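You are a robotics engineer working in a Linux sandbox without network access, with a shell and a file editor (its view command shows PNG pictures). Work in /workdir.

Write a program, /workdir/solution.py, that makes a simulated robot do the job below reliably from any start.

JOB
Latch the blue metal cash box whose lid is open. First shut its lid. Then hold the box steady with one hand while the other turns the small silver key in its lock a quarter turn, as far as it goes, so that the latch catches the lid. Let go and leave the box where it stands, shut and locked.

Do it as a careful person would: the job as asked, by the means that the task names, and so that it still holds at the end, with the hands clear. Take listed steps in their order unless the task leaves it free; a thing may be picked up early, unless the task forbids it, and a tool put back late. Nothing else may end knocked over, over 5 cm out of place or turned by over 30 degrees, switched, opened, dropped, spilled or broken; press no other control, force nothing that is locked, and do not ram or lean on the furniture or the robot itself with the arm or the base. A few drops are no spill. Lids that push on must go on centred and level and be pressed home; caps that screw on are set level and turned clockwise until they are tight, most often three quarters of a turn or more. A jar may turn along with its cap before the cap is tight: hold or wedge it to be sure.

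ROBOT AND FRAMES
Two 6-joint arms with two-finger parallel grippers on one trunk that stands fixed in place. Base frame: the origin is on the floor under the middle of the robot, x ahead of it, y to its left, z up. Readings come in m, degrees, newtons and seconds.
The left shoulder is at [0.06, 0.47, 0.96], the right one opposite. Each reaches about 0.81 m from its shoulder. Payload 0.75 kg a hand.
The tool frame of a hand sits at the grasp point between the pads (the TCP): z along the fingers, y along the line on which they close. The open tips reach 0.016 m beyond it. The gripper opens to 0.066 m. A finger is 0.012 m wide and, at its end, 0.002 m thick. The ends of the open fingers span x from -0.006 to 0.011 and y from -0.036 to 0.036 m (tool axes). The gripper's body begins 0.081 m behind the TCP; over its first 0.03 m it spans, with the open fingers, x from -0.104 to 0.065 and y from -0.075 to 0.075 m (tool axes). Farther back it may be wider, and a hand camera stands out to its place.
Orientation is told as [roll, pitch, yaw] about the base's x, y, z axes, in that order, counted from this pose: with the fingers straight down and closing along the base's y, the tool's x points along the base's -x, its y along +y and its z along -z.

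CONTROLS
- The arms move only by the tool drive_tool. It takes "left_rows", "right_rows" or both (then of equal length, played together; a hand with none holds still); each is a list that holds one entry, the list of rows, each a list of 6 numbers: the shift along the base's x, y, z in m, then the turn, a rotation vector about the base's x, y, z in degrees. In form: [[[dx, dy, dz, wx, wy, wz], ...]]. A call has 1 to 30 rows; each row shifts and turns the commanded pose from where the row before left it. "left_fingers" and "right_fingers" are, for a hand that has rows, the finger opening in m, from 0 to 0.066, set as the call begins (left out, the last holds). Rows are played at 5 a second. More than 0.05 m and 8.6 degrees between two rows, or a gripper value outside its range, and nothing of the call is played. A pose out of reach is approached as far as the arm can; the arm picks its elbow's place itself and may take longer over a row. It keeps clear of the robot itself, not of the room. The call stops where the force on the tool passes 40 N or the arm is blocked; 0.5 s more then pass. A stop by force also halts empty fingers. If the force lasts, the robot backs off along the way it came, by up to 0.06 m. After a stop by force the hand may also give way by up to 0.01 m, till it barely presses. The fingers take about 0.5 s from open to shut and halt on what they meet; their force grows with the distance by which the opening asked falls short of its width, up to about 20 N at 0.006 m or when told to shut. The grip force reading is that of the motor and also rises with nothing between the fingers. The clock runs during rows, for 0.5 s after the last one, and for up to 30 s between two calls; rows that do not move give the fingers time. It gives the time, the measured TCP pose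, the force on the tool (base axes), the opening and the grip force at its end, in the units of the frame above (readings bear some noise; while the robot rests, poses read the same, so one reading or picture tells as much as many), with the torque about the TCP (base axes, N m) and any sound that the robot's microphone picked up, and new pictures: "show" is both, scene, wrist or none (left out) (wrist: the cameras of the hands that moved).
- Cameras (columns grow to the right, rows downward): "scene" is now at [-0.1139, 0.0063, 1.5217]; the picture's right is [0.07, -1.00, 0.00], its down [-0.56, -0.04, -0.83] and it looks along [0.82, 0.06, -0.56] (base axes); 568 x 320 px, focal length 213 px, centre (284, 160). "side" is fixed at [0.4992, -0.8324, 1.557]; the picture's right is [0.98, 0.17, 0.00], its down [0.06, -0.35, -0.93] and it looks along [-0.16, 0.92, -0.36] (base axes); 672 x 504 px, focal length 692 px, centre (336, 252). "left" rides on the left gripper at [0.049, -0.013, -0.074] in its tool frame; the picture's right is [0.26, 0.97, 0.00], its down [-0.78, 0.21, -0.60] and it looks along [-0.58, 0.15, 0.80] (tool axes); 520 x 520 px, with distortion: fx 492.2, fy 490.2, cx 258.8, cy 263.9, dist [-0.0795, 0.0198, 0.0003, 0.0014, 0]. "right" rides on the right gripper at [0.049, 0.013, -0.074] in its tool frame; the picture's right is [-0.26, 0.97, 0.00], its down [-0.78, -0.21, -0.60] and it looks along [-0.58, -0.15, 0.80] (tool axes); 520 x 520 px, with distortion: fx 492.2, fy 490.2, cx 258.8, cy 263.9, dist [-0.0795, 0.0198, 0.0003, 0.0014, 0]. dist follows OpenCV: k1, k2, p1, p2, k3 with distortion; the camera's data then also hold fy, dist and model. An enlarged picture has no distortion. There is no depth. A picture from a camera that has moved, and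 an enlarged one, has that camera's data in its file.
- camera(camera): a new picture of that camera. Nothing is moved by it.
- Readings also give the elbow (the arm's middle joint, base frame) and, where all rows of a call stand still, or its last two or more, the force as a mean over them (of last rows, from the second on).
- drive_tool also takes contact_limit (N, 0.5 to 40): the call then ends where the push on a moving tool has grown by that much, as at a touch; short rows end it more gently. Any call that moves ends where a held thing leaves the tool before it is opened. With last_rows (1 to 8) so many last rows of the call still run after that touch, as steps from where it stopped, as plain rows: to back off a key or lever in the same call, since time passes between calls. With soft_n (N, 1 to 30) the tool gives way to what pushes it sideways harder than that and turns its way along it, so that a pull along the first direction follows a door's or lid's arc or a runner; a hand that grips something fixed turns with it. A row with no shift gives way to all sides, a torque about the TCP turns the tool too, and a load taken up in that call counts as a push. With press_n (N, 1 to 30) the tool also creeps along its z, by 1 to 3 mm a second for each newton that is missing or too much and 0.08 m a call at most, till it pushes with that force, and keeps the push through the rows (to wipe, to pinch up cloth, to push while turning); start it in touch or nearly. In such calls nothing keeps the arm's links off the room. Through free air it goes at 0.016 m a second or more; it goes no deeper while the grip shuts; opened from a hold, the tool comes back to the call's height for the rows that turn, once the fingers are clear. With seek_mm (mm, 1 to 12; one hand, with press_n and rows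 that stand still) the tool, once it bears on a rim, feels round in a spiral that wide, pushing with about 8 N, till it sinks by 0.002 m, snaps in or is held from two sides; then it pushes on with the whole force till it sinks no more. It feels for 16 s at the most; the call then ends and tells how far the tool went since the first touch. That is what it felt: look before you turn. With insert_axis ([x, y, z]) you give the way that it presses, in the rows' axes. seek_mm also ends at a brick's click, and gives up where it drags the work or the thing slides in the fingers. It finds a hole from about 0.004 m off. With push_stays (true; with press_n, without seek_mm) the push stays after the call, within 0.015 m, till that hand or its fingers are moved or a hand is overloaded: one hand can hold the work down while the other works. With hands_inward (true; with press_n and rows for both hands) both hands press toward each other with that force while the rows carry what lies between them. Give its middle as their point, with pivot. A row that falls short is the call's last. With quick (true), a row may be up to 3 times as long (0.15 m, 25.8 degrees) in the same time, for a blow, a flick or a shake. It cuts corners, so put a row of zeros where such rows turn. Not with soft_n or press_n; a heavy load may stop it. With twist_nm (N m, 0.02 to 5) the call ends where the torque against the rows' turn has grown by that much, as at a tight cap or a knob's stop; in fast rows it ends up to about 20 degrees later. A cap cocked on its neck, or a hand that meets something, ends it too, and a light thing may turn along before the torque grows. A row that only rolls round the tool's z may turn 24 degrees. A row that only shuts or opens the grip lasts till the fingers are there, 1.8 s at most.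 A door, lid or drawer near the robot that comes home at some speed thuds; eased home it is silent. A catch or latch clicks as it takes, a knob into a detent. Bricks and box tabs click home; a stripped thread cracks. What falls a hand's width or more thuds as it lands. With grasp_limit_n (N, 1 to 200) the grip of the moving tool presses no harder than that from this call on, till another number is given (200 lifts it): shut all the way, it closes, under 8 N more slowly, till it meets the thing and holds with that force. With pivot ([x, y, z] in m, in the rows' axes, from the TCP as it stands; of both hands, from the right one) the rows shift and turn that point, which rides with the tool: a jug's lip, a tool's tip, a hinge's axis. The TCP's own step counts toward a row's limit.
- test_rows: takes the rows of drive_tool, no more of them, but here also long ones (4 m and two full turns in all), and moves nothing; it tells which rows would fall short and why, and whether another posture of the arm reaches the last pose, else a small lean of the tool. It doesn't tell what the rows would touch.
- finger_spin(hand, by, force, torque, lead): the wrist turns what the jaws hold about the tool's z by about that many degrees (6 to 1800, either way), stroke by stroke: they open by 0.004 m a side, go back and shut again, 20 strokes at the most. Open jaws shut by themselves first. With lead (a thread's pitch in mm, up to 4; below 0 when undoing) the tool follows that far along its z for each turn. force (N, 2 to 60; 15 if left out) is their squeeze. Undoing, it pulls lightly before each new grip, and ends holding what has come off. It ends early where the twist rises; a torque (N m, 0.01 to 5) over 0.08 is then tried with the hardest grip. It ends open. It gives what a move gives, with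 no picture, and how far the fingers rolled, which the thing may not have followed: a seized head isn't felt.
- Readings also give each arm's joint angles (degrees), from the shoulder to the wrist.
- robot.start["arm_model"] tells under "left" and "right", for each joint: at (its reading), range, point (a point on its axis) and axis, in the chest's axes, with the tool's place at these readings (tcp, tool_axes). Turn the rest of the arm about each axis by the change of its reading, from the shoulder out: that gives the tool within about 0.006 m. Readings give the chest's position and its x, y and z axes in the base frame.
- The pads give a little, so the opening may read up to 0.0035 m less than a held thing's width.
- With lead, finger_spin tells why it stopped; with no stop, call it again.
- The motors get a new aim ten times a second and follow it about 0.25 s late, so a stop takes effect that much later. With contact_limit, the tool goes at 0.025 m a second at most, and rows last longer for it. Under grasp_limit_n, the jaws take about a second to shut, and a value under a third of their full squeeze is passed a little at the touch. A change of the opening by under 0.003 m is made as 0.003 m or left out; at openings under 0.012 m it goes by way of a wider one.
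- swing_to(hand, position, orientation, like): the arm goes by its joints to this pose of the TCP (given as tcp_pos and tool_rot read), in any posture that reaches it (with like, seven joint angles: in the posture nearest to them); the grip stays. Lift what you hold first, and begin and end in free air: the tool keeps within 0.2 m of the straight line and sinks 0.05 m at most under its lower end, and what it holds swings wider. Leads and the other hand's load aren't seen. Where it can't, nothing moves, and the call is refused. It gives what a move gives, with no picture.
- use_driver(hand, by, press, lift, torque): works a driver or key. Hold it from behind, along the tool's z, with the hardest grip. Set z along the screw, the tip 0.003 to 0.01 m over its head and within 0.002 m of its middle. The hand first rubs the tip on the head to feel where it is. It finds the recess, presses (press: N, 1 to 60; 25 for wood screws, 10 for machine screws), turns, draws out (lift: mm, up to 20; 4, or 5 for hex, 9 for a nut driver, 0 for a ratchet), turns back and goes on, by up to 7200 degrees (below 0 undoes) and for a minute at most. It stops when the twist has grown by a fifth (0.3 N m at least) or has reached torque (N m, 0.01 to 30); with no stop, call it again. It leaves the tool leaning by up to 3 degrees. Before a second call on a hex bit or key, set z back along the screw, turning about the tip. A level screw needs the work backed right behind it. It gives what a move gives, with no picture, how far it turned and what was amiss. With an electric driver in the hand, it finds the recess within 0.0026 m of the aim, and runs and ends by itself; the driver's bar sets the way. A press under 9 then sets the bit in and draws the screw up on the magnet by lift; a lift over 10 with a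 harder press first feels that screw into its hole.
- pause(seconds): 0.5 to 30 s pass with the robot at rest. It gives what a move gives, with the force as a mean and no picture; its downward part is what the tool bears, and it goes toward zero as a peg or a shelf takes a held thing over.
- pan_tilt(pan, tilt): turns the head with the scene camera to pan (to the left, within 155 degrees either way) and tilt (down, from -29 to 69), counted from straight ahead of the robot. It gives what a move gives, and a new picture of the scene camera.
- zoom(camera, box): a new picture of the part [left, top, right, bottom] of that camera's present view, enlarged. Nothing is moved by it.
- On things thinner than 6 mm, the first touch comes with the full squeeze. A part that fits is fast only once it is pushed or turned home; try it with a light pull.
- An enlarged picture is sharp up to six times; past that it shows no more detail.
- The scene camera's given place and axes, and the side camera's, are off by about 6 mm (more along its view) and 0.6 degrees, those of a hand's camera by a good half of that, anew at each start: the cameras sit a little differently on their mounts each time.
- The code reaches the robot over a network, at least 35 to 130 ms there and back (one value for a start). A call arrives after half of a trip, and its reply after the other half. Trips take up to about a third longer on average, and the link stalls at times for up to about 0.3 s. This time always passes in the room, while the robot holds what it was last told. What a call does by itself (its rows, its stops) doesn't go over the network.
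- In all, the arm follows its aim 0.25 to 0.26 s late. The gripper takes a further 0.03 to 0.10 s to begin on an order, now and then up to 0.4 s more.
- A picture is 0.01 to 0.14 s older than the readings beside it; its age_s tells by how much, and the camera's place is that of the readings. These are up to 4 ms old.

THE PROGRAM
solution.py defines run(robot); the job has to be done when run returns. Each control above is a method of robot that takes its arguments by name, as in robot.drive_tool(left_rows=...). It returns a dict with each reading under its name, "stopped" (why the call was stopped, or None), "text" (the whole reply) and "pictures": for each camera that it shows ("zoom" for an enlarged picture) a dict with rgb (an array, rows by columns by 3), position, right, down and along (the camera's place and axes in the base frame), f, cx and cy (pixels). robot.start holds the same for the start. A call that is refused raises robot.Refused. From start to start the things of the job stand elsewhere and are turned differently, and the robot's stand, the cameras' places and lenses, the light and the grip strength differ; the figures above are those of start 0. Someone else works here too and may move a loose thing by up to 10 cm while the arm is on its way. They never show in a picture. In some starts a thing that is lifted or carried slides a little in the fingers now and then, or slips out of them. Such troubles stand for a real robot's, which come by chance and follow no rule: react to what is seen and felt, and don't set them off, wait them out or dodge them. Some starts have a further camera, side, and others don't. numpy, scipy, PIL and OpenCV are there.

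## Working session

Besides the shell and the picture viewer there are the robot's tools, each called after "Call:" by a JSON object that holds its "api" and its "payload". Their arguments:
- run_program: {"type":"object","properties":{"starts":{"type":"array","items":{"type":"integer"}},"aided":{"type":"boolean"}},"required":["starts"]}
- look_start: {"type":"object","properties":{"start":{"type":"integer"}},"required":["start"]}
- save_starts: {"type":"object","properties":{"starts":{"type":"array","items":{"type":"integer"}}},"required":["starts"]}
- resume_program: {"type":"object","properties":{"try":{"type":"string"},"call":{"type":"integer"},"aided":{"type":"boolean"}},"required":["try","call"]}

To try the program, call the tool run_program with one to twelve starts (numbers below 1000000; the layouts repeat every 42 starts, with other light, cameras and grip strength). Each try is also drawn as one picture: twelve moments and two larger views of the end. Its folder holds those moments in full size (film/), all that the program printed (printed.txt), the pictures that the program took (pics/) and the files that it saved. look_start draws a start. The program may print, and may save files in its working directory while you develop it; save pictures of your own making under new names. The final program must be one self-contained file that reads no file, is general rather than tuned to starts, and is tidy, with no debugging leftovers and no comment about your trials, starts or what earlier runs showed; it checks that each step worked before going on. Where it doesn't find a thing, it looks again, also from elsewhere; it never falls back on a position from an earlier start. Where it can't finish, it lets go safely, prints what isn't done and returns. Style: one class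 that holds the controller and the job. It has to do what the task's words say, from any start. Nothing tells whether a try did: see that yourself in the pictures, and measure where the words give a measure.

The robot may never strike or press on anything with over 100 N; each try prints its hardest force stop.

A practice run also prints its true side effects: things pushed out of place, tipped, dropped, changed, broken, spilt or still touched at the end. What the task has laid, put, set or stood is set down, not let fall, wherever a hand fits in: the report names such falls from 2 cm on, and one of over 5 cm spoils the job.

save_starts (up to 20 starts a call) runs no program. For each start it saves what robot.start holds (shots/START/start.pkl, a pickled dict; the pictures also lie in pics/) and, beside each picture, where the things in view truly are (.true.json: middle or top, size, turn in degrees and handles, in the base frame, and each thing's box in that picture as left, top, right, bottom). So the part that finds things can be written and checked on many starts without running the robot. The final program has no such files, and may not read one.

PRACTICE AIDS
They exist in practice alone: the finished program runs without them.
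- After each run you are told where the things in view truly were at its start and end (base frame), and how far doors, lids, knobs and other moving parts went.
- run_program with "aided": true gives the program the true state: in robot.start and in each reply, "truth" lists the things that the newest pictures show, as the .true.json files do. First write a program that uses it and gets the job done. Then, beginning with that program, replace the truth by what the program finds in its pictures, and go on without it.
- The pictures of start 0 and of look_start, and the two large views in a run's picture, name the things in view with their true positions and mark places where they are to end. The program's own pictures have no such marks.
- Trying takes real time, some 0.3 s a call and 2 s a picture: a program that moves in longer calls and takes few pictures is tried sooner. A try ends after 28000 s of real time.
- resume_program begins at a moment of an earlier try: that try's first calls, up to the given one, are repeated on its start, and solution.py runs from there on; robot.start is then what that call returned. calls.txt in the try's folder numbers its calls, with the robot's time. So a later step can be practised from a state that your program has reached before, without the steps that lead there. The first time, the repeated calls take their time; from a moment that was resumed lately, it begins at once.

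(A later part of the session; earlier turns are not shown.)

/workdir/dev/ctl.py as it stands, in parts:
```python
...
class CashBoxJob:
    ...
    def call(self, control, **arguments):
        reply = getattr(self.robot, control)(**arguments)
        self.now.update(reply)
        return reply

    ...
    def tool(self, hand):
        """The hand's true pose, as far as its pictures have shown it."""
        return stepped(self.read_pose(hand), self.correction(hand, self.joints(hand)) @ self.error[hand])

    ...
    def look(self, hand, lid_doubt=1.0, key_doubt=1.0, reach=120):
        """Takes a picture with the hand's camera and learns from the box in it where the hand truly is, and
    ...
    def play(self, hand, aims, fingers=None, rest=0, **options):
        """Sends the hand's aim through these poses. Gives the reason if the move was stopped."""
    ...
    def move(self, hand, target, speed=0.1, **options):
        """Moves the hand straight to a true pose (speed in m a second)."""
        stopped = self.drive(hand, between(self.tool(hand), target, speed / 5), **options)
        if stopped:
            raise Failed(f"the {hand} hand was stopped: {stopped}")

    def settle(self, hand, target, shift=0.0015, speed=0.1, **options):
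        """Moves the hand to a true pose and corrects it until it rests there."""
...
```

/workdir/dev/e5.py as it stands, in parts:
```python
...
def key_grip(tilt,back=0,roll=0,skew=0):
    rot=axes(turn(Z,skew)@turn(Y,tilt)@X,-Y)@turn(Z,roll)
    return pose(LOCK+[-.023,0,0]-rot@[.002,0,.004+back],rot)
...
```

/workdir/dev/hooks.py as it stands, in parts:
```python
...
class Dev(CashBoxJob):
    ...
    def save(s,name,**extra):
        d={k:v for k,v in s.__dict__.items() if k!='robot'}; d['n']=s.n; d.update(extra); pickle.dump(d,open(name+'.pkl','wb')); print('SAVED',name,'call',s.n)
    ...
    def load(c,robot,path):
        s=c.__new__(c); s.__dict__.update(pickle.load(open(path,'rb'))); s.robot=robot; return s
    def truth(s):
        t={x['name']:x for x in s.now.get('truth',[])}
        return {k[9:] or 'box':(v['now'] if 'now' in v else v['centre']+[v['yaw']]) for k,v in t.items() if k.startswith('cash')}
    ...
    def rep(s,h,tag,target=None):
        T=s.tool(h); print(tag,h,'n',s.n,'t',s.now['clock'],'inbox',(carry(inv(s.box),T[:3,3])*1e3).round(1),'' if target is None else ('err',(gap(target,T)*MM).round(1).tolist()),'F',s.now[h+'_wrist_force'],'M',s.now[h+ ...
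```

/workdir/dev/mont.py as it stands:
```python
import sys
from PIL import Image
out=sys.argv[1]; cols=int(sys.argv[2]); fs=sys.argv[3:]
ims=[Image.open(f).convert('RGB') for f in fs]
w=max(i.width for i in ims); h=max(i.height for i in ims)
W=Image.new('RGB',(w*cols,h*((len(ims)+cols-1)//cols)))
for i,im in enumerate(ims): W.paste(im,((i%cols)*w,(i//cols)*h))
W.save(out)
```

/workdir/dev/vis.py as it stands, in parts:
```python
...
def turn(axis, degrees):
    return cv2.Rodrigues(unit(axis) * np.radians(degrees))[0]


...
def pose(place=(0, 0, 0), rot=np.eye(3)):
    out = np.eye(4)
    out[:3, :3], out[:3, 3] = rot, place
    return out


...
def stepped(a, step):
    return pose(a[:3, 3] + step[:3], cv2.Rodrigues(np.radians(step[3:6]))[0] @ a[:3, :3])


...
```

Call:
{"api": "run_program", "payload": {"starts": [0], "aided": true}}

```text
start 0: the program ran to its end; ended at 78 s after 68 calls; force stops 0; side effects: cash box lid is still touched; picture: runs/011_start0/film.png
truly, at the start (base frame, m): cash box lid middle [0.574, 0.106, 1.092], turned to 105.0 degrees (shut 0.0, open 105.0); cash box middle [0.46, 0.107, 0.994], turned -90.0 degrees; cash box key middle [0.376, 0.111, 0.994], turned to 90.0 degrees (shut 0.0, open 90.0)
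truly, at the end (base frame, m): cash box lid middle [0.458, 0.106, 1.037], turned to -0.0 degrees (shut 0.0, open 105.0); cash box middle [0.46, 0.107, 0.994], turned -90.0 degrees; cash box key middle [0.376, 0.112, 0.994], turned to 90.0 degrees (shut 0.0, open 90.0); paper ream middle [0.48, 0.107, 0.944], turned 0.0 degrees
truly, parts that move: cash box lid turns from 0 (shut) to 105 (open) degrees: 105 at the start, -0 to 105 on the way, -0 at the end; cash box key turns from 0 (shut) to 90 (open) degrees: 90 at the start, 90 to 90 on the way, 90 at the end; pen button slides from 0 (shut) to 7 (open) mm: -0 at the start, -0 to -0 on the way, -0 at the end
0.994, -90.0], 'key': 90.0}
near right n 56 t 64.5 inbox [-24.9 -58.7  43.9] ('err', [-0.3, -0.6, 6.9, -0.2, 0.0, -0.4]) F [14.8, 18.6, 4.8] M [-0.33, 0.33, 0.07] w 0.0 q [53. 26. 66.  8. 37. -9.]
SAVED s1 call 56
   call 57 drive_tool t 67.1 stopped: None {'right_still pressing with': 8}
press right n 57 t 67.1 inbox [-27.3 -59.3  42.3] ('err', [-2.7, -1.2, 5.3, 2.3, -1.8, -0.1]) F [9.6, 13.7, 11.4] M [-0.37, 0.15, 0.07] w 0.0 q [ 53.  24.  70.  10.  31. -11.]
ressing with: 8
right_moment: [-0.37, 0.15, 0.07]
right_gripper_width: 0.0
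right_grip_force: 15.4
right_joint angles: [53.1, 24.5, 0.0, 70.5, 9.8, 30.7, -10.7]
right_elbow: [0.1669, -0.3271, 1.2079]
right joints allow a turn about the tool's z of: [180.0, -160.0]
chest position: [-0.0002, -0.0, 0.96]
chest axes: [[1.0, 0.0, 0.0001], [0.0, 1.0, 0.0], [-0.0001, 0.0, 1.0]]
head pan, tilt: [3.9, 34.2]
   call 58 drive_tool t 69.7 stopped: None {'right_still pressing with': 8}
press right n 58 t 69.7 inbox [-27.6 -59.1  42.1] ('err', [-2.9, -1.0, 5.1, 2.9, -2.2, -0.1]) F [8.9, 11.5, 14.0] M [-0.31, 0.17, 0.08] w 0.0 q [ 53.  24.  72.  10.  29. -11.]
[9.05, 11.72, 12.2]
   call 59 drive_tool t 72.3 stopped: None {'right_still pressing with': 8}
press right n 59 t 72.3 inbox [-27.9 -59.4  42. ] ('err', [-3.2, -1.3, 5.0, 3.3, -2.4, -0.1]) F [8.5, 11.9, 14.1] M [-0.33, 0.15, 0.09] w 0.0 q [ 53.  24.  72.  10.  29. -12.]
[8.73, 11.53, 13.84]
   call 60 pause t 74.9 stopped: None {'right_still pressing with': 8}
rest right n 60 t 74.9 inbox [-28.2 -59.7  41.8] ('err', [-3.5, -1.6, 4.7, 3.3, -2.4, -0.1]) F [7.4, 10.5, 12.3] M [-0.26, 0.11, 0.06] w 0.0 q [ 53.  24.  72.  10.  28. -12.]
   61 look left 0.83 335 change [-0.2  0.1  0.2 -0.1 -0.1  0. ] sd [0.4 0.3 0.2] lid -0.0 key 0.0 {'lid': -0.0, 'box': [0.46, 0.107, 0.994, -90.0], 'key': 90.0}
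   call 62 drive_tool t 76.6 stopped: None {'right_still pressing with': 8}
   call 63 drive_tool t 77.6 stopped: None {'right_still pressing with': 8}
K20 left n 63 t 77.6 inbox [-122.1    2.   -21.3] ('err', [-0.4, 0.0, -0.7, 0.0, -0.0, -0.1]) F [-3.7, 9.1, 2.0] M [-0.01, -0.16, 0.43] w 0.0302 q [ 77.  18. 114.  84. -73.  41.]
   64 look left 0.85 323 change [ 0.7 -0.2 -0.6 -0.  -0.2 -0.1] sd [0.4 0.2 0.2] lid 0.0 key 0.0 {'lid': -0.0, 'box': [0.46, 0.107, 0.994, -90.0], 'key': 90.0}
rest right n 64 t 77.6 inbox [-28.3 -59.7  41.8] ('err', [-3.6, -1.6, 4.7, 3.3, -2.5, -0.1]) F [7.0, 9.1, 13.8] M [-0.31, 0.2, 0.08] w 0.0 q [ 53.  24.  72.  10.  28. -12.]
SAVED s2 call 64
```

```bash
cd /workdir/runs/011_start0 && cat printed.txt | cut -c1-230; python ../../dev/mont.py /workdir/pics/z.png 4 $(ls fit_*.jpg | tail -8)
```

```text
   2 place 0.88 267 [0.4673 0.1067 1.0169] yaw -0.6 lid 107.0 {'lid': 105.0, 'box': [0.46, 0.107, 0.994, -90.0], 'key': 90.0}
   REFUSED swing_to it found no way there; nothing moved {'hand': 'left', 'position': [0.550173773492713, 0.29421182970574455, 1.1418515909103082], 'like': [-2.2766969012896454, 33.15321002796448, 0.0, 70.94526140524977, 98.733176
   REFUSED swing_to it found no way there; nothing moved {'hand': 'left', 'position': [0.5273138152754269, 0.2761180040377582, 1.1501470200310155], 'like': [0.06907518163105264, 31.828691614088413, 0.0, 71.93492412562382, 98.61589
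   REFUSED swing_to it found no way there; nothing moved {'hand': 'left', 'position': [0.5496742158730281, 0.2857282717772688, 1.1455809734454807], 'like': [-1.3000042089364872, 33.15474087534739, 0.0, 70.16979872482737, 98.888554
   REFUSED swing_to it found no way there; nothing moved {'hand': 'left', 'position': [0.5388109437100588, 0.28481413556163115, 1.1347724468005802], 'like': [-1.1754270154237485, 33.233100340194355, 0.0, 71.21266515295514, 96.7265
   11 look left 0.79 313 change [20.  13.9  7.4 -3.5 -0.4  1.7] sd [0.7 1.2 1.7] lid 106.3 key 0.0 {'lid': 105.0, 'box': [0.46, 0.107, 0.994, -90.0], 'key': 90.0}
   14 look left 0.95 220 change [ 0.4 -0.7 -0.2 -0.4 -0.1 -0.1] sd [1.1 0.8 0.5] lid 106.2 key 0.0 {'lid': 105.0, 'box': [0.46, 0.107, 0.994, -90.0], 'key': 90.0}
   16 look left 0.99 230 change [-0.8 -0.3  0.2 -0.1  0.   0.1] sd [1.1 1.9 0.6] lid 106.1 key 0.0 {'lid': 105.0, 'box': [0.46, 0.107, 0.994, -90.0], 'key': 90.0}
   19 look left 0.11 198 change [-1.4 -0.2 -0.1  0.   0.1 -0.1] sd [2.  2.1 3.6] lid 74.3 key 0.0 {'lid': 82.2, 'box': [0.46, 0.107, 0.994, -90.0], 'key': 90.0}
   21 look left 0.89 204 change [-4.5  1.6  2.9  0.2 -1.6 -0. ] sd [1.3 0.8 1.4] lid 41.7 key 0.0 {'lid': 41.7, 'box': [0.46, 0.107, 0.994, -90.0], 'key': 90.0}
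   23 look left 0.77 204 change [-0.4 -1.1  0.7  0.2  0.   0.1] sd [1.  1.1 1.2] lid 24.7 key 0.0 {'lid': 19.8, 'box': [0.461, 0.107, 0.994, -90.0], 'key': 90.0}
   25 look left 0.84 177 change [-0.6 -1.  -0.6  0.3  0.1  0. ] sd [1.2 1.3 1.6] lid 7.1 key 0.0 {'lid': 7.5, 'box': [0.46, 0.107, 0.994, -90.0], 'key': 90.0}
   27 look left 0.82 178 change [-0.2 -0.3  0.2  0.1 -0.   0. ] sd [1.2 1.2 1.6] lid 6.0 key 0.0 {'lid': 6.5, 'box': [0.46, 0.107, 0.994, -90.0], 'key': 90.0}
   call 28 drive_tool t 35.1 stopped: None {'heard': 'thud'}
   30 look left 0.83 179 change [-1.3  4.3  1.   0.   0.3  0.2] sd [1.9 0.9 1.3] lid -0.0 key 0.0 {'lid': -0.0, 'box': [0.46, 0.107, 0.994, -90.0], 'key': 90.0}
0.0 [ 82.3155  15.9443 116.5168  90.3721 -78.5087  41.8047]
0.05136792442659698
keyview left n 36 t 45.5 inbox [-163.    18.7   31. ]  F [2.4, -2.7, 5.3] M [-0.02, -0.01, -0.34] w 0.0602 q [ 84.  10. 113.  93. -80.  32.]
   37 look left 0.73 287 change [-6.9 -1.5 -2.5  0.6  1.7 -0.2] sd [1.1 0.7 1. ] lid -0.0 key -0.0 {'lid': -0.0, 'box': [0.46, 0.107, 0.994, -90.0], 'key': 90.0}
K60 left n 42 t 51.2 inbox [-161.2    2.4  -16.3]  F [-1.6, 0.4, -9.4] M [0.04, -0.38, 0.25] w 0.0602 q [ 83.  17. 115.  88. -78.  42.]
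   43 look left 0.87 292 change [ 0.5 -1.7  0.6  0.  -0.4 -0. ] sd [0.6 0.4 0.5] lid -0.0 key -0.0 {'lid': -0.0, 'box': [0.46, 0.107, 0.994, -90.0], 'key': 90.0}
K35 left n 47 t 55.8 inbox [-135.7    1.   -19.6]  F [1.8, -14.7, -6.1] M [-0.02, 0.07, 0.21] w 0.0602 q [ 79.  18. 114.  85. -75.  42.]
   48 look left 0.85 327 change [ 0.6 -0.5 -0.6 -0.  -0.4  0.1] sd [0.4 0.3 0.3] lid -0.0 key 0.0 {'lid': -0.0, 'box': [0.46, 0.107, 0.994, -90.0], 'key': 90.0}
3.8807000911501177 ([-0.02, -0.05], 60, 40, -1) [51.8231 29.9534 46.1193  7.1653 54.442  -9.1464]
above right n 50 t 58.8 inbox [-24.1 -60.5 105. ]  F [-14.0, -17.3, -8.1] M [-0.42, 0.19, 0.0] w 0.066 q [52. 30. 47.  7. 55. -9.]
   51 look right 0.81 134 change [ 5.7 -5.8 -4.1 -2.6 -0.3  0.5] sd [ 8.6 12.   4.8] lid -0.0 key 0.0 {'lid': -0.0, 'box': [0.46, 0.107, 0.994, -90.0], 'key': 90.0}
   54 look right 0.98 104 change [ 4.6  0.8 -3.5  0.3  0.2  0.1] sd [ 7.7 10.9  2.5] lid -0.0 key 0.0 {'lid': -0.0, 'box': [0.46, 0.107, 0.994, -90.0], 'key': 90.0}
near right n 56 t 64.5 inbox [-24.9 -58.7  43.9] ('err', [-0.3, -0.6, 6.9, -0.2, 0.0, -0.4]) F [14.8, 18.6, 4.8] M [-0.33, 0.33, 0.07] w 0.0 q [53. 26. 66.  8. 37. -9.]
SAVED s1 call 56
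   call 57 drive_tool t 67.1 stopped: None {'right_still pressing with': 8}
press right n 57 t 67.1 inbox [-27.3 -59.3  42.3] ('err', [-2.7, -1.2, 5.3, 2.3, -1.8, -0.1]) F [9.6, 13.7, 11.4] M [-0.37, 0.15, 0.07] w 0.0 q [ 53.  24.  70.  10.  31. -11.]
ressing with: 8
right_moment: [-0.37, 0.15, 0.07]
right_gripper_width: 0.0
right_grip_force: 15.4
right_joint angles: [53.1, 24.5, 0.0, 70.5, 9.8, 30.7, -10.7]
right_elbow: [0.1669, -0.3271, 1.2079]
right joints allow a turn about the tool's z of: [180.0, -160.0]
chest position: [-0.0002, -0.0, 0.96]
chest axes: [[1.0, 0.0, 0.0001], [0.0, 1.0, 0.0], [-0.0001, 0.0, 1.0]]
head pan, tilt: [3.9, 34.2]
   call 58 drive_tool t 69.7 stopped: None {'right_still pressing with': 8}
press right n 58 t 69.7 inbox [-27.6 -59.1  42.1] ('err', [-2.9, -1.0, 5.1, 2.9, -2.2, -0.1]) F [8.9, 11.5, 14.0] M [-0.31, 0.17, 0.08] w 0.0 q [ 53.  24.  72.  10.  29. -11.]
[9.05, 11.72, 12.2]
   call 59 drive_tool t 72.3 stopped: None {'right_still pressing with': 8}
press right n 59 t 72.3 inbox [-27.9 -59.4  42. ] ('err', [-3.2, -1.3, 5.0, 3.3, -2.4, -0.1]) F [8.5, 11.9, 14.1] M [-0.33, 0.15, 0.09] w 0.0 q [ 53.  24.  72.  10.  29. -12.]
[8.73, 11.53, 13.84]
   call 60 pause t 74.9 stopped: None {'right_still pressing with': 8}
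rest right n 60 t 74.9 inbox [-28.2 -59.7  41.8] ('err', [-3.5, -1.6, 4.7, 3.3, -2.4, -0.1]) F [7.4, 10.5, 12.3] M [-0.26, 0.11, 0.06] w 0.0 q [ 53.  24.  72.  10.  28. -12.]
   61 look left 0.83 335 change [-0.2  0.1  0.2 -0.1 -0.1  0. ] sd [0.4 0.3 0.2] lid -0.0 key 0.0 {'lid': -0.0, 'box': [0.46, 0.107, 0.994, -90.0], 'key': 90.0}
   call 62 drive_tool t 76.6 stopped: None {'right_still pressing with': 8}
   call 63 drive_tool t 77.6 stopped: None {'right_still pressing with': 8}
K20 left n 63 t 77.6 inbox [-122.1    2.   -21.3] ('err', [-0.4, 0.0, -0.7, 0.0, -0.0, -0.1]) F [-3.7, 9.1, 2.0] M [-0.01, -0.16, 0.43] w 0.0302 q [ 77.  18. 114.  84. -73.  41.]
   64 look left 0.85 323 change [ 0.7 -0.2 -0.6 -0.  -0.2 -0.1] sd [0.4 0.2 0.2] lid 0.0 key 0.0 {'lid': -0.0, 'box': [0.46, 0.107, 0.994, -90.0], 'key': 90.0}
rest right n 64 t 77.6 inbox [-28.3 -59.7  41.8] ('err', [-3.6, -1.6, 4.7, 3.3, -2.5, -0.1]) F [7.0, 9.1, 13.8] M [-0.31, 0.2, 0.08] w 0.0 q [ 53.  24.  72.  10.  28. -12.]
SAVED s2 call 64
```

View /workdir/pics/z.png

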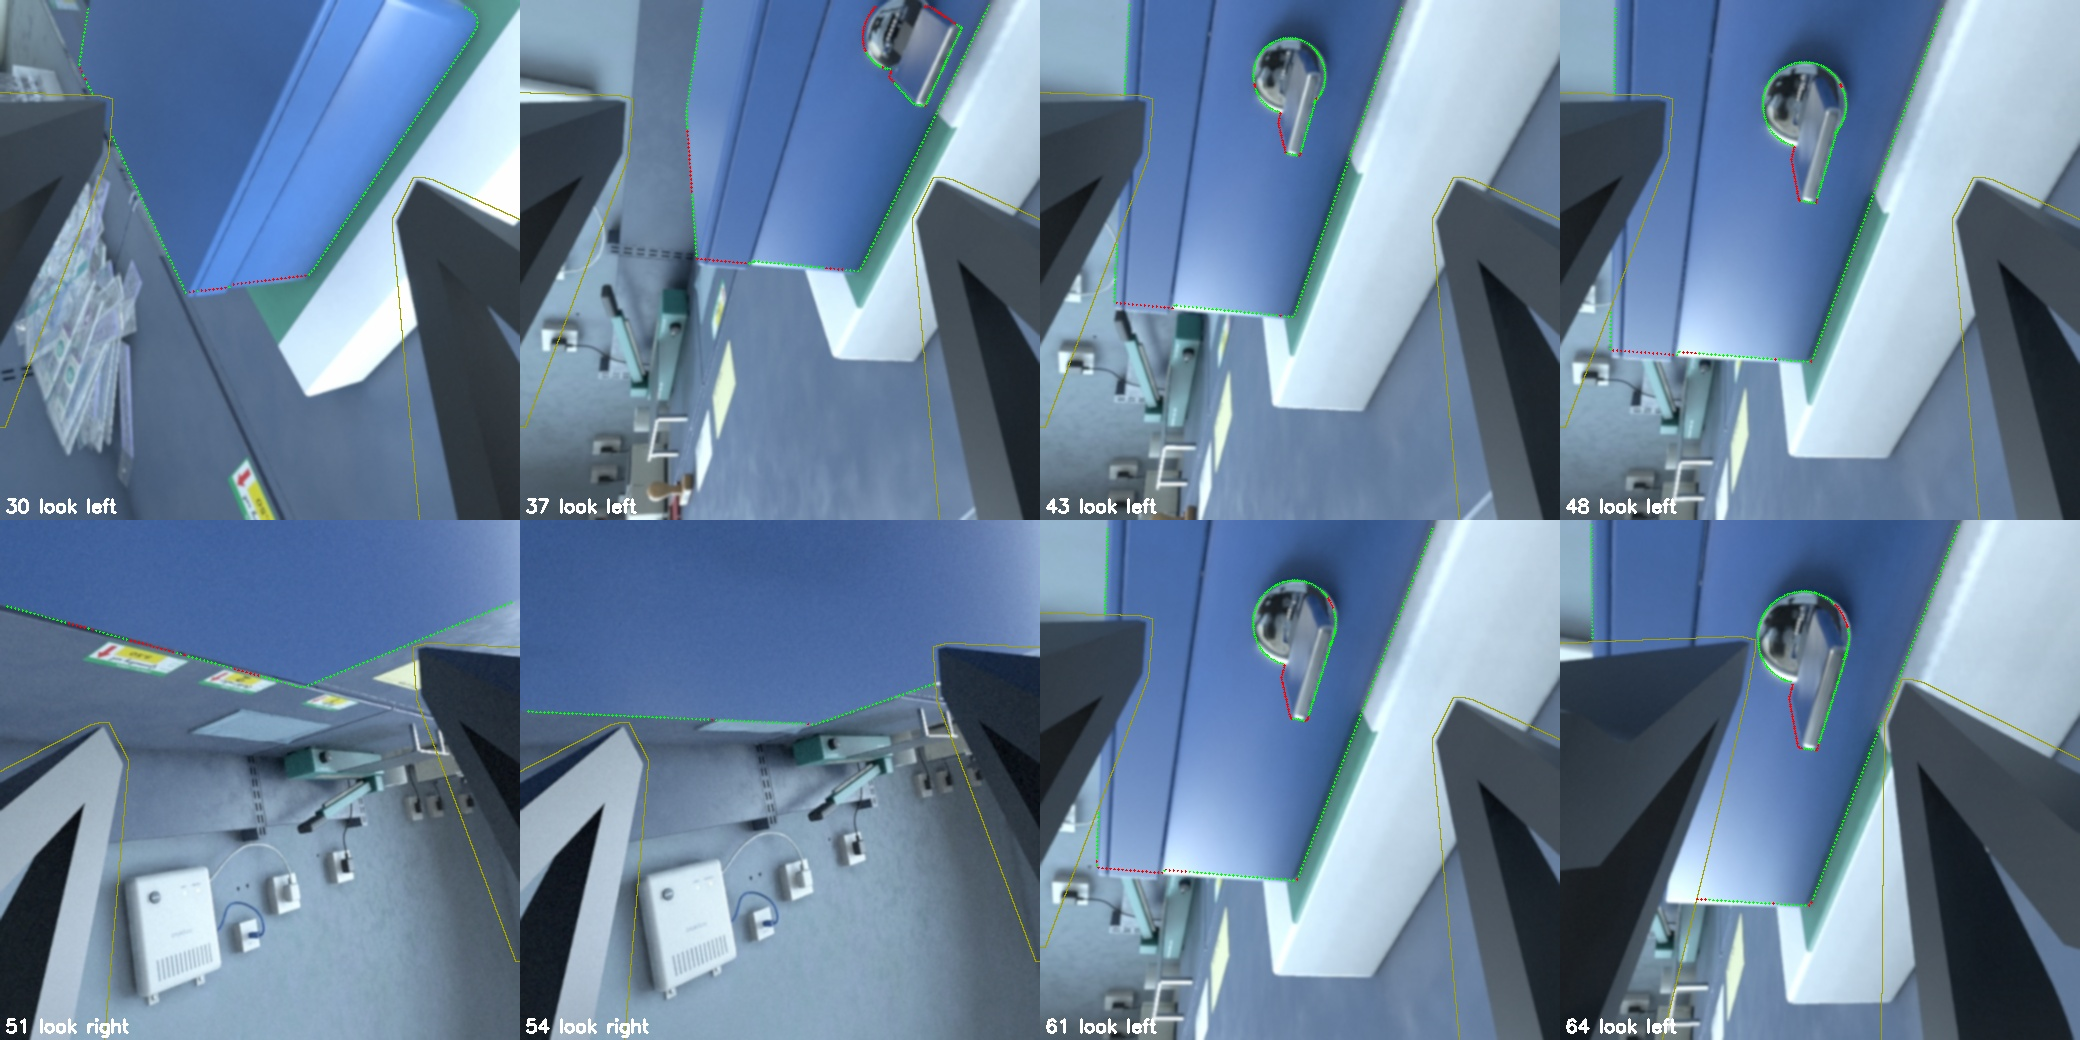

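```bash
cd /workdir/dev && sed -n '1,/^def run/p' e5.py | head -n -1 > e5a.py && cat > e6.py <<'EOF'
def run(robot):
    J=Dev.load(robot,'/workdir/runs/011_start0/s2.pkl'); h,o=J.h,J.o
    K=lambda back=0,roll=0:J.box@key_grip(8,back,roll)
    J.settle(h,K(.0),shift=.001,speed=.02); J.rep(h,'K0',K()); J.look(h,.1,.1)
    J.play(h,[],fingers=0.,rest=4); J.rep(h,'grip',K()); print(J.now[h+'_grip_force'],J.truth()); J.call('camera',camera=h); J.call('camera',camera='side')
    J.save('s3')
    for i in range(13):
        J.play(h,[J.aim[h]@pose(rot=turn(Z,10))],rest=2); J.rep(h,f'roll {10*i+10}',K()); 
        if i%3==2: J.call('camera',camera=h)
        J.call('camera',camera='scene'); print('    ',J.now[h+'_grip_force'],J.truth(), J.now.get(h+'_mean force'))
    J.play(h,[],fingers=0.03,rest=4); J.rep(h,'open',K());J.key=90; J.look(h,.1,5)
    J.rep(o,'hold')
    J.move(h,stepped(J.tool(h),np.r_[-J.box[:3,0]*.04,0,0,0]),speed=.03); J.look(h,.1,5)
EOF
cat vis.py arm.py ctl.py hooks.py e5a.py e6.py > ../solution.py
```

```text
(no output)
```

Call:
{"api": "resume_program", "payload": {"try": "011_start0", "call": 64, "aided": true}}

```text
start 0: the program ran to its end; ended at 113 s after 46 calls; force stops 0; side effects: cash box lid is still touched; picture: runs/012_start0/film.png
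truly, at the start (base frame, m): cash box lid middle [0.574, 0.106, 1.092], turned to 105.0 degrees (shut 0.0, open 105.0); cash box middle [0.46, 0.107, 0.994], turned -90.0 degrees; cash box key middle [0.376, 0.111, 0.994], turned to 90.0 degrees (shut 0.0, open 90.0)
truly, at the end (base frame, m): cash box lid middle [0.456, 0.108, 1.037], turned to -0.0 degrees (shut 0.0, open 105.0); cash box middle [0.459, 0.11, 0.994], turned -91.0 degrees; cash box key middle [0.375, 0.113, 1.0], turned to 0.0 degrees (shut 0.0, open 90.0); paper ream middle [0.48, 0.107, 0.944], turned 0.0 degrees
truly, parts that move: cash box lid turns from 0 (shut) to 105 (open) degrees: 105 at the start, -0 to 105 on the way, -0 at the end; cash box key turns from 0 (shut) to 90 (open) degrees: 90 at the start, -0 to 90 on the way, 0 at the end; pen button slides from 0 (shut) to 7 (open) mm: -0 at the start, -0 to -0 on the way, -0 at the end
2.4 inbox [-102.3    0.4  -17.1] ('err', [-0.4, -1.6, 6.3, 88.1, -1.6, -12.3]) F [5.0, -6.5, -3.1] M [-0.03, -0.34, -0.08] w 0.0034 q [ 74.  19. 112.  83. -71. -49.]
     20.5 {'lid': -0.0, 'box': [0.459, 0.108, 0.994, -90.0], 'key': 1.0} [4.7, -6.79, -3.78]
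   call 98 drive_tool t 104.1 stopped: None {'right_still pressing with': 8}
roll 100 left n 98 t 104.1 inbox [-102.4    0.2  -17. ] ('err', [-0.5, -1.8, 6.4, 97.1, -1.6, -13.5]) F [2.0, -2.9, -4.7] M [-0.3, -0.48, 0.12] w 0.0048 q [ 74.  19. 112.  83. -71. -58.]
     19.7 {'lid': -0.0, 'box': [0.459, 0.108, 0.994, -91.0], 'key': -0.0} [2.49, -2.2, -4.06]
   call 100 drive_tool t 105.6 stopped: None {'right_still pressing with': 8}
roll 110 left n 100 t 105.6 inbox [-102.6   -0.1  -16.8] ('err', [-0.7, -2.1, 6.6, 106.3, -1.7, -14.8]) F [3.5, -5.4, -3.7] M [-0.45, -0.16, -0.17] w 0.007 q [ 74.  19. 112.  83. -71. -67.]
     20.2 {'lid': -0.0, 'box': [0.459, 0.109, 0.994, -91.0], 'key': -0.0} [3.81, -5.09, -3.94]
   call 102 drive_tool t 107.1 stopped: None {'right_still pressing with': 8}
roll 120 left n 102 t 107.1 inbox [-102.8    0.1  -17.8] ('err', [-0.9, -1.9, 5.7, 115.6, -1.7, -16.2]) F [1.7, -7.2, -2.7] M [-0.58, 0.05, 0.14] w 0.0098 q [ 74.  19. 112.  83. -71. -77.]
     20.2 {'lid': -0.0, 'box': [0.459, 0.109, 0.994, -91.0], 'key': -0.0} [2.61, -5.93, -3.69]
   call 105 drive_tool t 108.7 stopped: None {'right_still pressing with': 8}
roll 130 left n 105 t 108.7 inbox [-103.1    0.1  -17.9] ('err', [-1.1, -1.9, 5.6, 124.9, -1.7, -17.5]) F [3.7, -5.6, -4.2] M [-0.78, -0.18, -0.04] w 0.0128 q [ 74.  19. 112.  83. -71. -86.]
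     20.3 {'lid': -0.0, 'box': [0.459, 0.11, 0.994, -91.0], 'key': -0.0} [3.35, -4.76, -4.85]
   call 107 drive_tool t 110.5 stopped: None {'right_still pressing with': 8}
open left n 107 t 110.5 inbox [-103.     0.3  -17.9] ('err', [-1.0, -1.7, 5.6, 127.8, -1.7, -18.0]) F [1.0, 0.1, -1.5] M [0.0, 0.15, -0.42] w 0.0298 q [ 74.  19. 112.  83. -71. -89.]
   108 look left 0.74 258 change [ 2.6 -1.3 -1.7  0.1 -1.4 -0. ] sd [0.6 0.2 0.2] lid 0.0 key 94.5 {'lid': -0.0, 'box': [0.459, 0.11, 0.994, -91.0], 'key': 0.0}
hold right n 108 t 110.5 inbox [-28.2 -59.7  41.7]  F [2.1, 2.7, 12.7] M [-0.25, 0.07, 0.05] w 0.0 q [ 53.  24.  73.  11.  28. -12.]
   call 109 drive_tool t 112.8 stopped: None {'right_still pressing with': 8}
   110 look left 0.47 206 change [-0.9  0.2 -2.4  0.1  0.   0.1] sd [1.  0.6 0.5] lid -0.0 key 94.6 {'lid': -0.0, 'box': [0.459, 0.11, 0.994, -91.0], 'key': 0.0}
```

```bash
cd /workdir/runs/012* && pwd && grep -v "still pressing with': 8}$" printed.txt | cut -c1-230; ls pics | grep png | tr '\n' ' '
```

```text
/workdir/runs/012_start0
K0 left n 72 t 86.3 inbox [-102.7    3.6  -25.5] ('err', [-0.7, 1.6, -2.0, 0.0, 0.3, 0.4]) F [-0.6, 3.2, -7.0] M [-0.03, -0.05, -0.1] w 0.0302 q [ 74.  19. 112.  83. -71.  41.]
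   73 look left 0.75 306 change [ 0.2  0.2  1.  -0.2 -0.1 -0.2] sd [0.4 0.2 0.1] lid 0.0 key 0.0 {'lid': -0.0, 'box': [0.46, 0.107, 0.994, -90.0], 'key': 90.0}
grip left n 74 t 88.3 inbox [-102.3    3.6  -21.8] ('err', [-0.3, 1.6, 1.7, -0.2, -0.0, 0.3]) F [1.0, 4.3, -0.9] M [0.04, -0.66, -0.11] w 0.0042 q [ 74.  19. 112.  83. -71.  41.]
19.9 {'lid': -0.0, 'box': [0.46, 0.107, 0.994, -90.0], 'key': 90.0}
SAVED s3 call 76
roll 10 left n 77 t 89.9 inbox [-102.1    3.7  -21.2] ('err', [-0.1, 1.7, 2.3, 9.1, -0.2, -1.0]) F [1.9, -1.8, -0.8] M [-0.1, -0.54, 0.0] w 0.0042 q [ 74.  19. 112.  83. -71.  32.]
     20.2 {'lid': -0.0, 'box': [0.46, 0.107, 0.994, -90.0], 'key': 80.7} [1.94, -2.24, -0.33]
roll 20 left n 79 t 91.4 inbox [-102.3    3.2  -20.3] ('err', [-0.4, 1.2, 3.1, 18.8, -0.4, -2.5]) F [1.4, -2.1, 0.3] M [-0.08, -0.45, 0.02] w 0.0042 q [ 74.  19. 112.  83. -71.  22.]
     20.3 {'lid': -0.0, 'box': [0.46, 0.107, 0.994, -90.0], 'key': 71.0} [1.53, -1.88, -0.06]
roll 30 left n 81 t 93.0 inbox [-101.8    3.   -19.6] ('err', [0.2, 1.0, 3.8, 28.6, -0.7, -3.9]) F [2.2, -1.1, 0.3] M [-0.06, -0.35, -0.1] w 0.004 q [ 74.  19. 112.  83. -71.  12.]
     19.8 {'lid': -0.0, 'box': [0.46, 0.107, 0.994, -90.0], 'key': 61.1} [1.72, -0.66, 0.25]
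roll 40 left n 84 t 94.6 inbox [-101.9    2.4  -18.9] ('err', [0.1, 0.4, 4.5, 38.8, -0.8, -5.3]) F [1.6, 2.5, -4.9] M [-0.1, -0.35, -0.06] w 0.004 q [ 74.  19. 112.  83. -71.   1.]
     19.8 {'lid': -0.0, 'box': [0.46, 0.107, 0.994, -90.0], 'key': 50.9} [1.92, 0.63, -5.42]
roll 50 left n 86 t 96.2 inbox [-101.7    2.   -18.1] ('err', [0.3, 0.0, 5.3, 48.7, -0.9, -6.7]) F [3.1, -0.4, -4.8] M [-0.07, -0.43, -0.03] w 0.0038 q [ 74.  19. 112.  83. -71.  -9.]
     20.1 {'lid': -0.0, 'box': [0.46, 0.107, 0.994, -90.0], 'key': 40.7} [2.77, 0.35, -4.51]
roll 60 left n 88 t 97.7 inbox [-101.7    1.5  -17.6] ('err', [0.2, -0.5, 5.8, 58.1, -1.1, -8.0]) F [4.0, -3.4, -5.0] M [-0.05, -0.38, 0.09] w 0.0036 q [ 74.  19. 112.  83. -71. -18.]
     20.9 {'lid': -0.0, 'box': [0.46, 0.107, 0.994, -90.0], 'key': 31.0} [3.28, -3.55, -4.29]
roll 70 left n 91 t 99.4 inbox [-101.8    1.2  -17.4] ('err', [0.1, -0.8, 6.0, 68.3, -1.2, -9.5]) F [1.6, -1.5, -3.6] M [-0.02, -0.52, 0.16] w 0.0036 q [ 74.  19. 112.  83. -71. -29.]
     20.0 {'lid': -0.0, 'box': [0.46, 0.108, 0.994, -90.0], 'key': 20.9} [1.69, -0.73, -4.37]
roll 80 left n 93 t 100.9 inbox [-101.9    0.7  -17.2] ('err', [0.0, -1.3, 6.2, 78.2, -1.4, -10.9]) F [2.9, -2.2, -3.4] M [-0.04, -0.49, 0.15] w 0.0034 q [ 74.  19. 112.  83. -71. -39.]
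     20.1 {'lid': -0.0, 'box': [0.46, 0.108, 0.994, -90.0], 'key': 10.9} [2.01, -2.87, -3.33]
roll 90 left n 95 t 102.4 inbox [-102.3    0.4  -17.1] ('err', [-0.4, -1.6, 6.3, 88.1, -1.6, -12.3]) F [5.0, -6.5, -3.1] M [-0.03, -0.34, -0.08] w 0.0034 q [ 74.  19. 112.  83. -71. -49.]
     20.5 {'lid': -0.0, 'box': [0.459, 0.108, 0.994, -90.0], 'key': 1.0} [4.7, -6.79, -3.78]
roll 100 left n 98 t 104.1 inbox [-102.4    0.2  -17. ] ('err', [-0.5, -1.8, 6.4, 97.1, -1.6, -13.5]) F [2.0, -2.9, -4.7] M [-0.3, -0.48, 0.12] w 0.0048 q [ 74.  19. 112.  83. -71. -58.]
     19.7 {'lid': -0.0, 'box': [0.459, 0.108, 0.994, -91.0], 'key': -0.0} [2.49, -2.2, -4.06]
roll 110 left n 100 t 105.6 inbox [-102.6   -0.1  -16.8] ('err', [-0.7, -2.1, 6.6, 106.3, -1.7, -14.8]) F [3.5, -5.4, -3.7] M [-0.45, -0.16, -0.17] w 0.007 q [ 74.  19. 112.  83. -71. -67.]
     20.2 {'lid': -0.0, 'box': [0.459, 0.109, 0.994, -91.0], 'key': -0.0} [3.81, -5.09, -3.94]
roll 120 left n 102 t 107.1 inbox [-102.8    0.1  -17.8] ('err', [-0.9, -1.9, 5.7, 115.6, -1.7, -16.2]) F [1.7, -7.2, -2.7] M [-0.58, 0.05, 0.14] w 0.0098 q [ 74.  19. 112.  83. -71. -77.]
     20.2 {'lid': -0.0, 'box': [0.459, 0.109, 0.994, -91.0], 'key': -0.0} [2.61, -5.93, -3.69]
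roll 130 left n 105 t 108.7 inbox [-103.1    0.1  -17.9] ('err', [-1.1, -1.9, 5.6, 124.9, -1.7, -17.5]) F [3.7, -5.6, -4.2] M [-0.78, -0.18, -0.04] w 0.0128 q [ 74.  19. 112.  83. -71. -86.]
     20.3 {'lid': -0.0, 'box': [0.459, 0.11, 0.994, -91.0], 'key': -0.0} [3.35, -4.76, -4.85]
open left n 107 t 110.5 inbox [-103.     0.3  -17.9] ('err', [-1.0, -1.7, 5.6, 127.8, -1.7, -18.0]) F [1.0, 0.1, -1.5] M [0.0, 0.15, -0.42] w 0.0298 q [ 74.  19. 112.  83. -71. -89.]
   108 look left 0.74 258 change [ 2.6 -1.3 -1.7  0.1 -1.4 -0. ] sd [0.6 0.2 0.2] lid 0.0 key 94.5 {'lid': -0.0, 'box': [0.459, 0.11, 0.994, -91.0], 'key': 0.0}
hold right n 108 t 110.5 inbox [-28.2 -59.7  41.7]  F [2.1, 2.7, 12.7] M [-0.25, 0.07, 0.05] w 0.0 q [ 53.  24.  73.  11.  28. -12.]
   110 look left 0.47 206 change [-0.9  0.2 -2.4  0.1  0.   0.1] sd [1.  0.6 0.5] lid -0.0 key 94.6 {'lid': -0.0, 'box': [0.459, 0.11, 0.994, -91.0], 'key': 0.0}
078_left.png 089_left.png 091_left.png 092_side.png 094_scene.png 096_scene.png 098_left.png 099_scene.png 101_scene.png 103_scene.png 105_left.png 106_scene.png 108_scene.png 110_scene.png 112_left.png 113_scene.png 115_scene.png 117_scene.png 119_left.png 120_scene.png 122_scene.png 124_left.png 126_left.png 
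```

```bash
cd /workdir/runs/012* && grep heard printed.txt; python ../../dev/mont.py /workdir/pics/z.png 4 fit_073.jpg pics/091_left.png pics/105_left.png pics/112_left.png pics/119_left.png fit_108.jpg fit_110.jpg pics/092_side.png
```

```text
(no output)
```

View /workdir/pics/z.png

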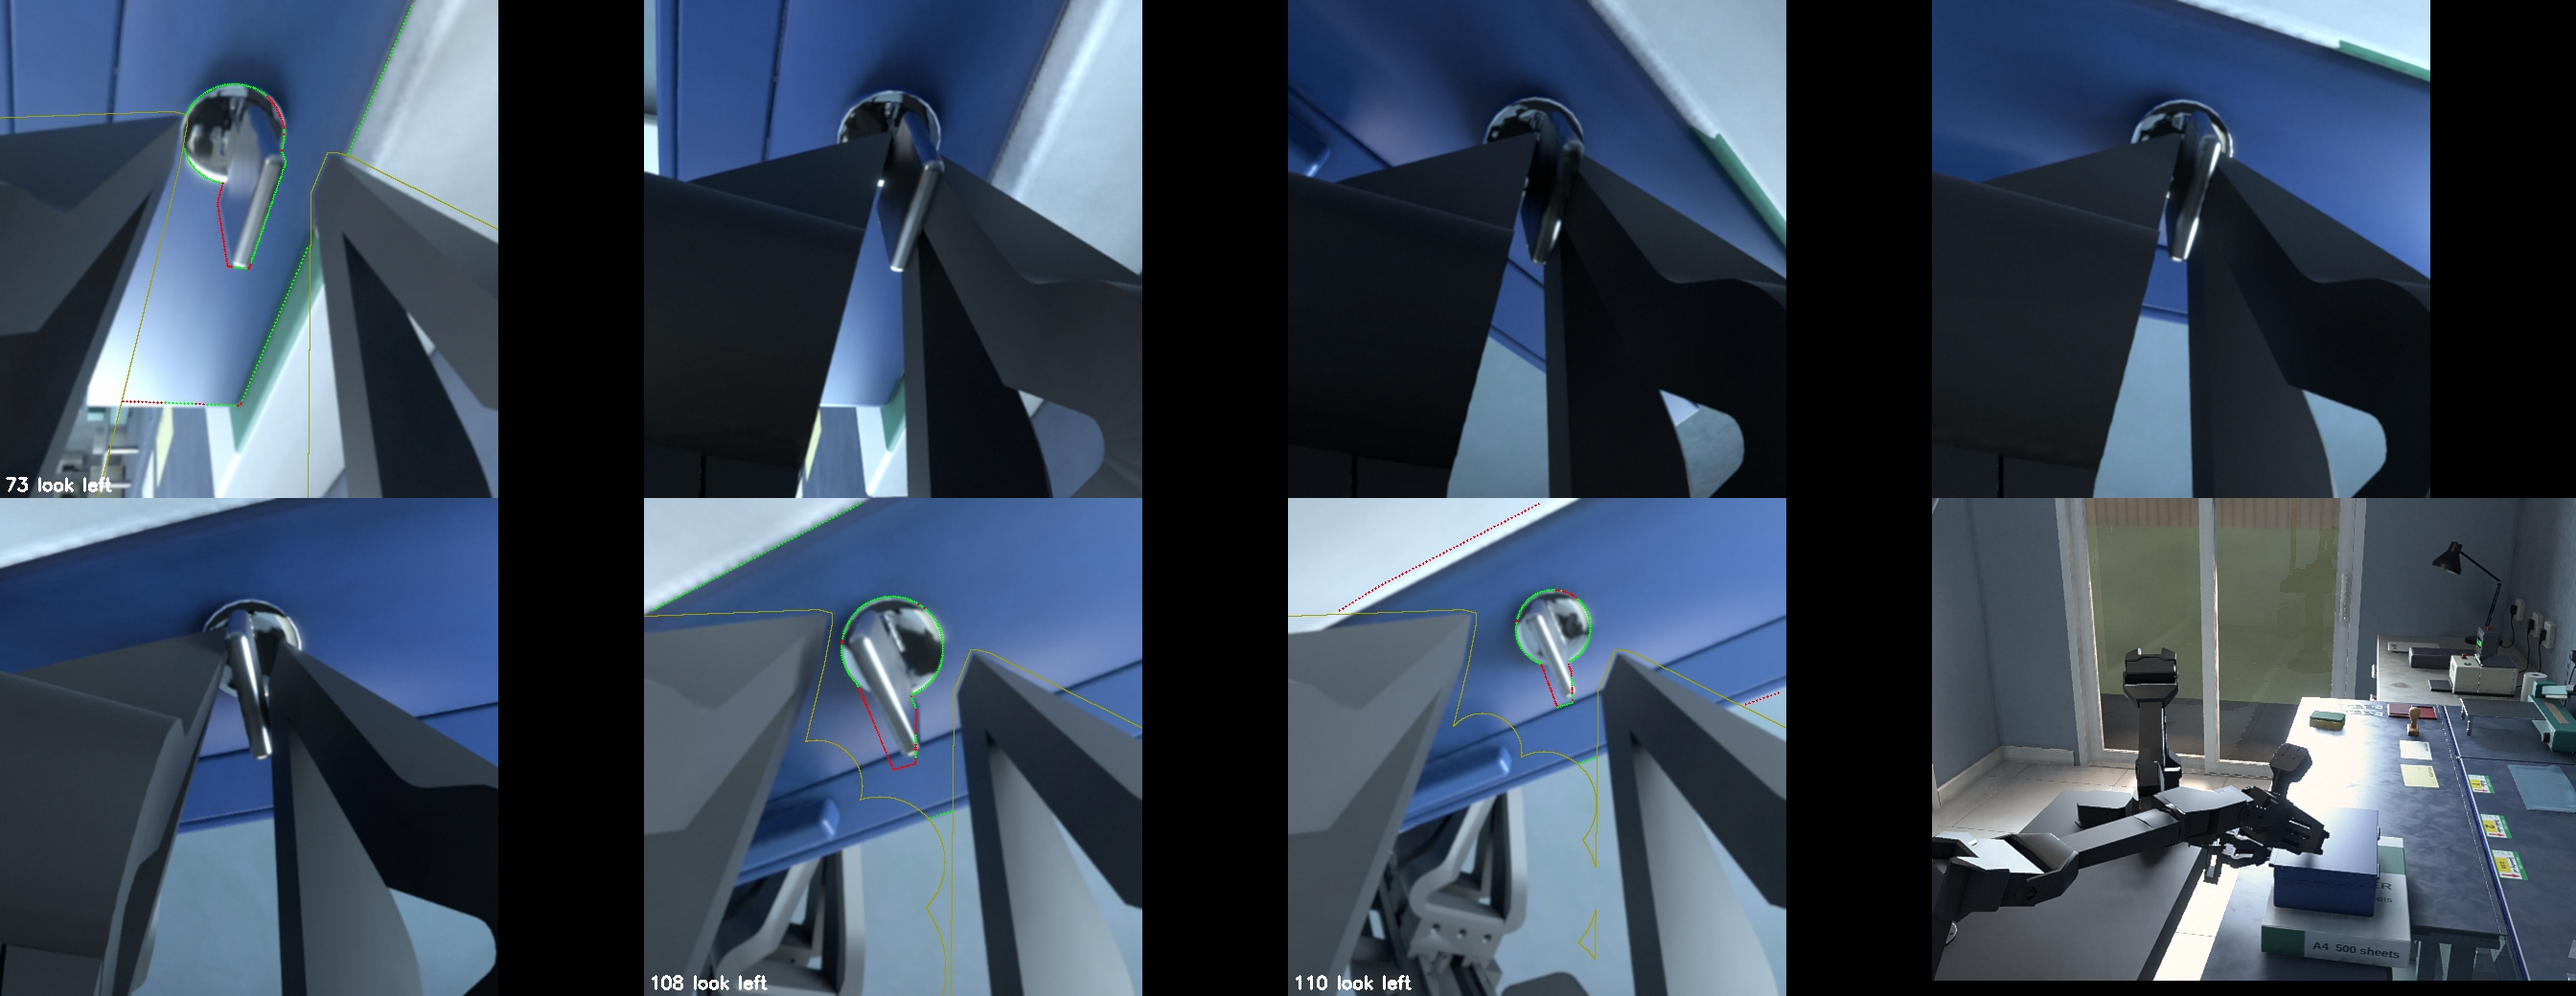

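```bash
cd /workdir/runs/011* && grep REFUSED printed.txt | sed -E 's/([0-9]\.[0-9]{2})[0-9]+/\1/g'; head -12 calls.txt; grep -E "^====|left_joint" texts.txt | head -20; grep -h REFUSED ../00*/printed.txt | head; grep -n "no way" -r ../00*/printed.txt | head
```

```text
   REFUSED swing_to it found no way there; nothing moved {'hand': 'left', 'position': [0.55, 0.29, 1.14], 'like': [-2.27, 33.15, 0.0, 70.94, 98.73, 98.68, 89.93], 'orientation': [129.74, 73.50, -145.59]}
   REFUSED swing_to it found no way there; nothing moved {'hand': 'left', 'position': [0.52, 0.27, 1.15], 'like': [0.06, 31.82, 0.0, 71.93, 98.61, 101.74, 86.76], 'orientation': [141.80, 76.00, -138.67]}
   REFUSED swing_to it found no way there; nothing moved {'hand': 'left', 'position': [0.54, 0.28, 1.14], 'like': [-1.30, 33.15, 0.0, 70.16, 98.88, 98.10, 88.15], 'orientation': [135.62, 75.37, -139.98]}
   REFUSED swing_to it found no way there; nothing moved {'hand': 'left', 'position': [0.53, 0.28, 1.13], 'like': [-1.17, 33.23, 0.0, 71.21, 96.72, 100.56, 85.98], 'orientation': [134.81, 77.18, -143.40]}
1 0.7 s camera
2 1.4 s zoom
3 2.5 s swing_to
4 4.3 s swing_to
5 5.3 s swing_to
6 6.4 s swing_to
7 7.7 s swing_to
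8 8.7 s swing_to
9 9.8 s swing_to
10 11.0 s swing_to
11 11.1 s camera
12 12.9 s drive_tool
==== 1 camera
==== 2 zoom
==== 3 swing_to
left_joint angles: [-0.3, -22.9, 0.0, 89.9, 2.4, 110.9, 0.9]
==== 4 swing_to
left_joint angles: [-1.3, 5.2, 0.0, 81.3, 50.0, 105.1, 45.0]
==== 5 swing_to
left_joint angles: [-0.9, 1.6, 0.0, 80.1, 49.5, 108.0, 45.1]
==== 6 swing_to
left_joint angles: [-1.2, -0.3, 0.0, 79.4, 48.7, 112.4, 44.8]
==== 7 swing_to
left_joint angles: [-1.3, 16.5, 0.0, 75.5, 72.8, 105.5, 66.4]
==== 8 swing_to
left_joint angles: [-2.1, 13.0, 0.0, 74.2, 73.6, 105.7, 65.5]
==== 9 swing_to
left_joint angles: [-3.0, 19.6, 0.0, 70.1, 85.8, 105.9, 74.1]
==== 10 swing_to
left_joint angles: [-0.2, 38.4, 0.0, 71.8, 96.3, 100.0, 86.4]
==== 11 camera
==== 12 drive_tool
../007_start2/printed.txt:1:refused it found no way there; nothing moved
../007_start2/printed.txt:2:refused it found no way there; nothing moved
../007_start2/printed.txt:18:Refused: it found no way there; nothing moved
```

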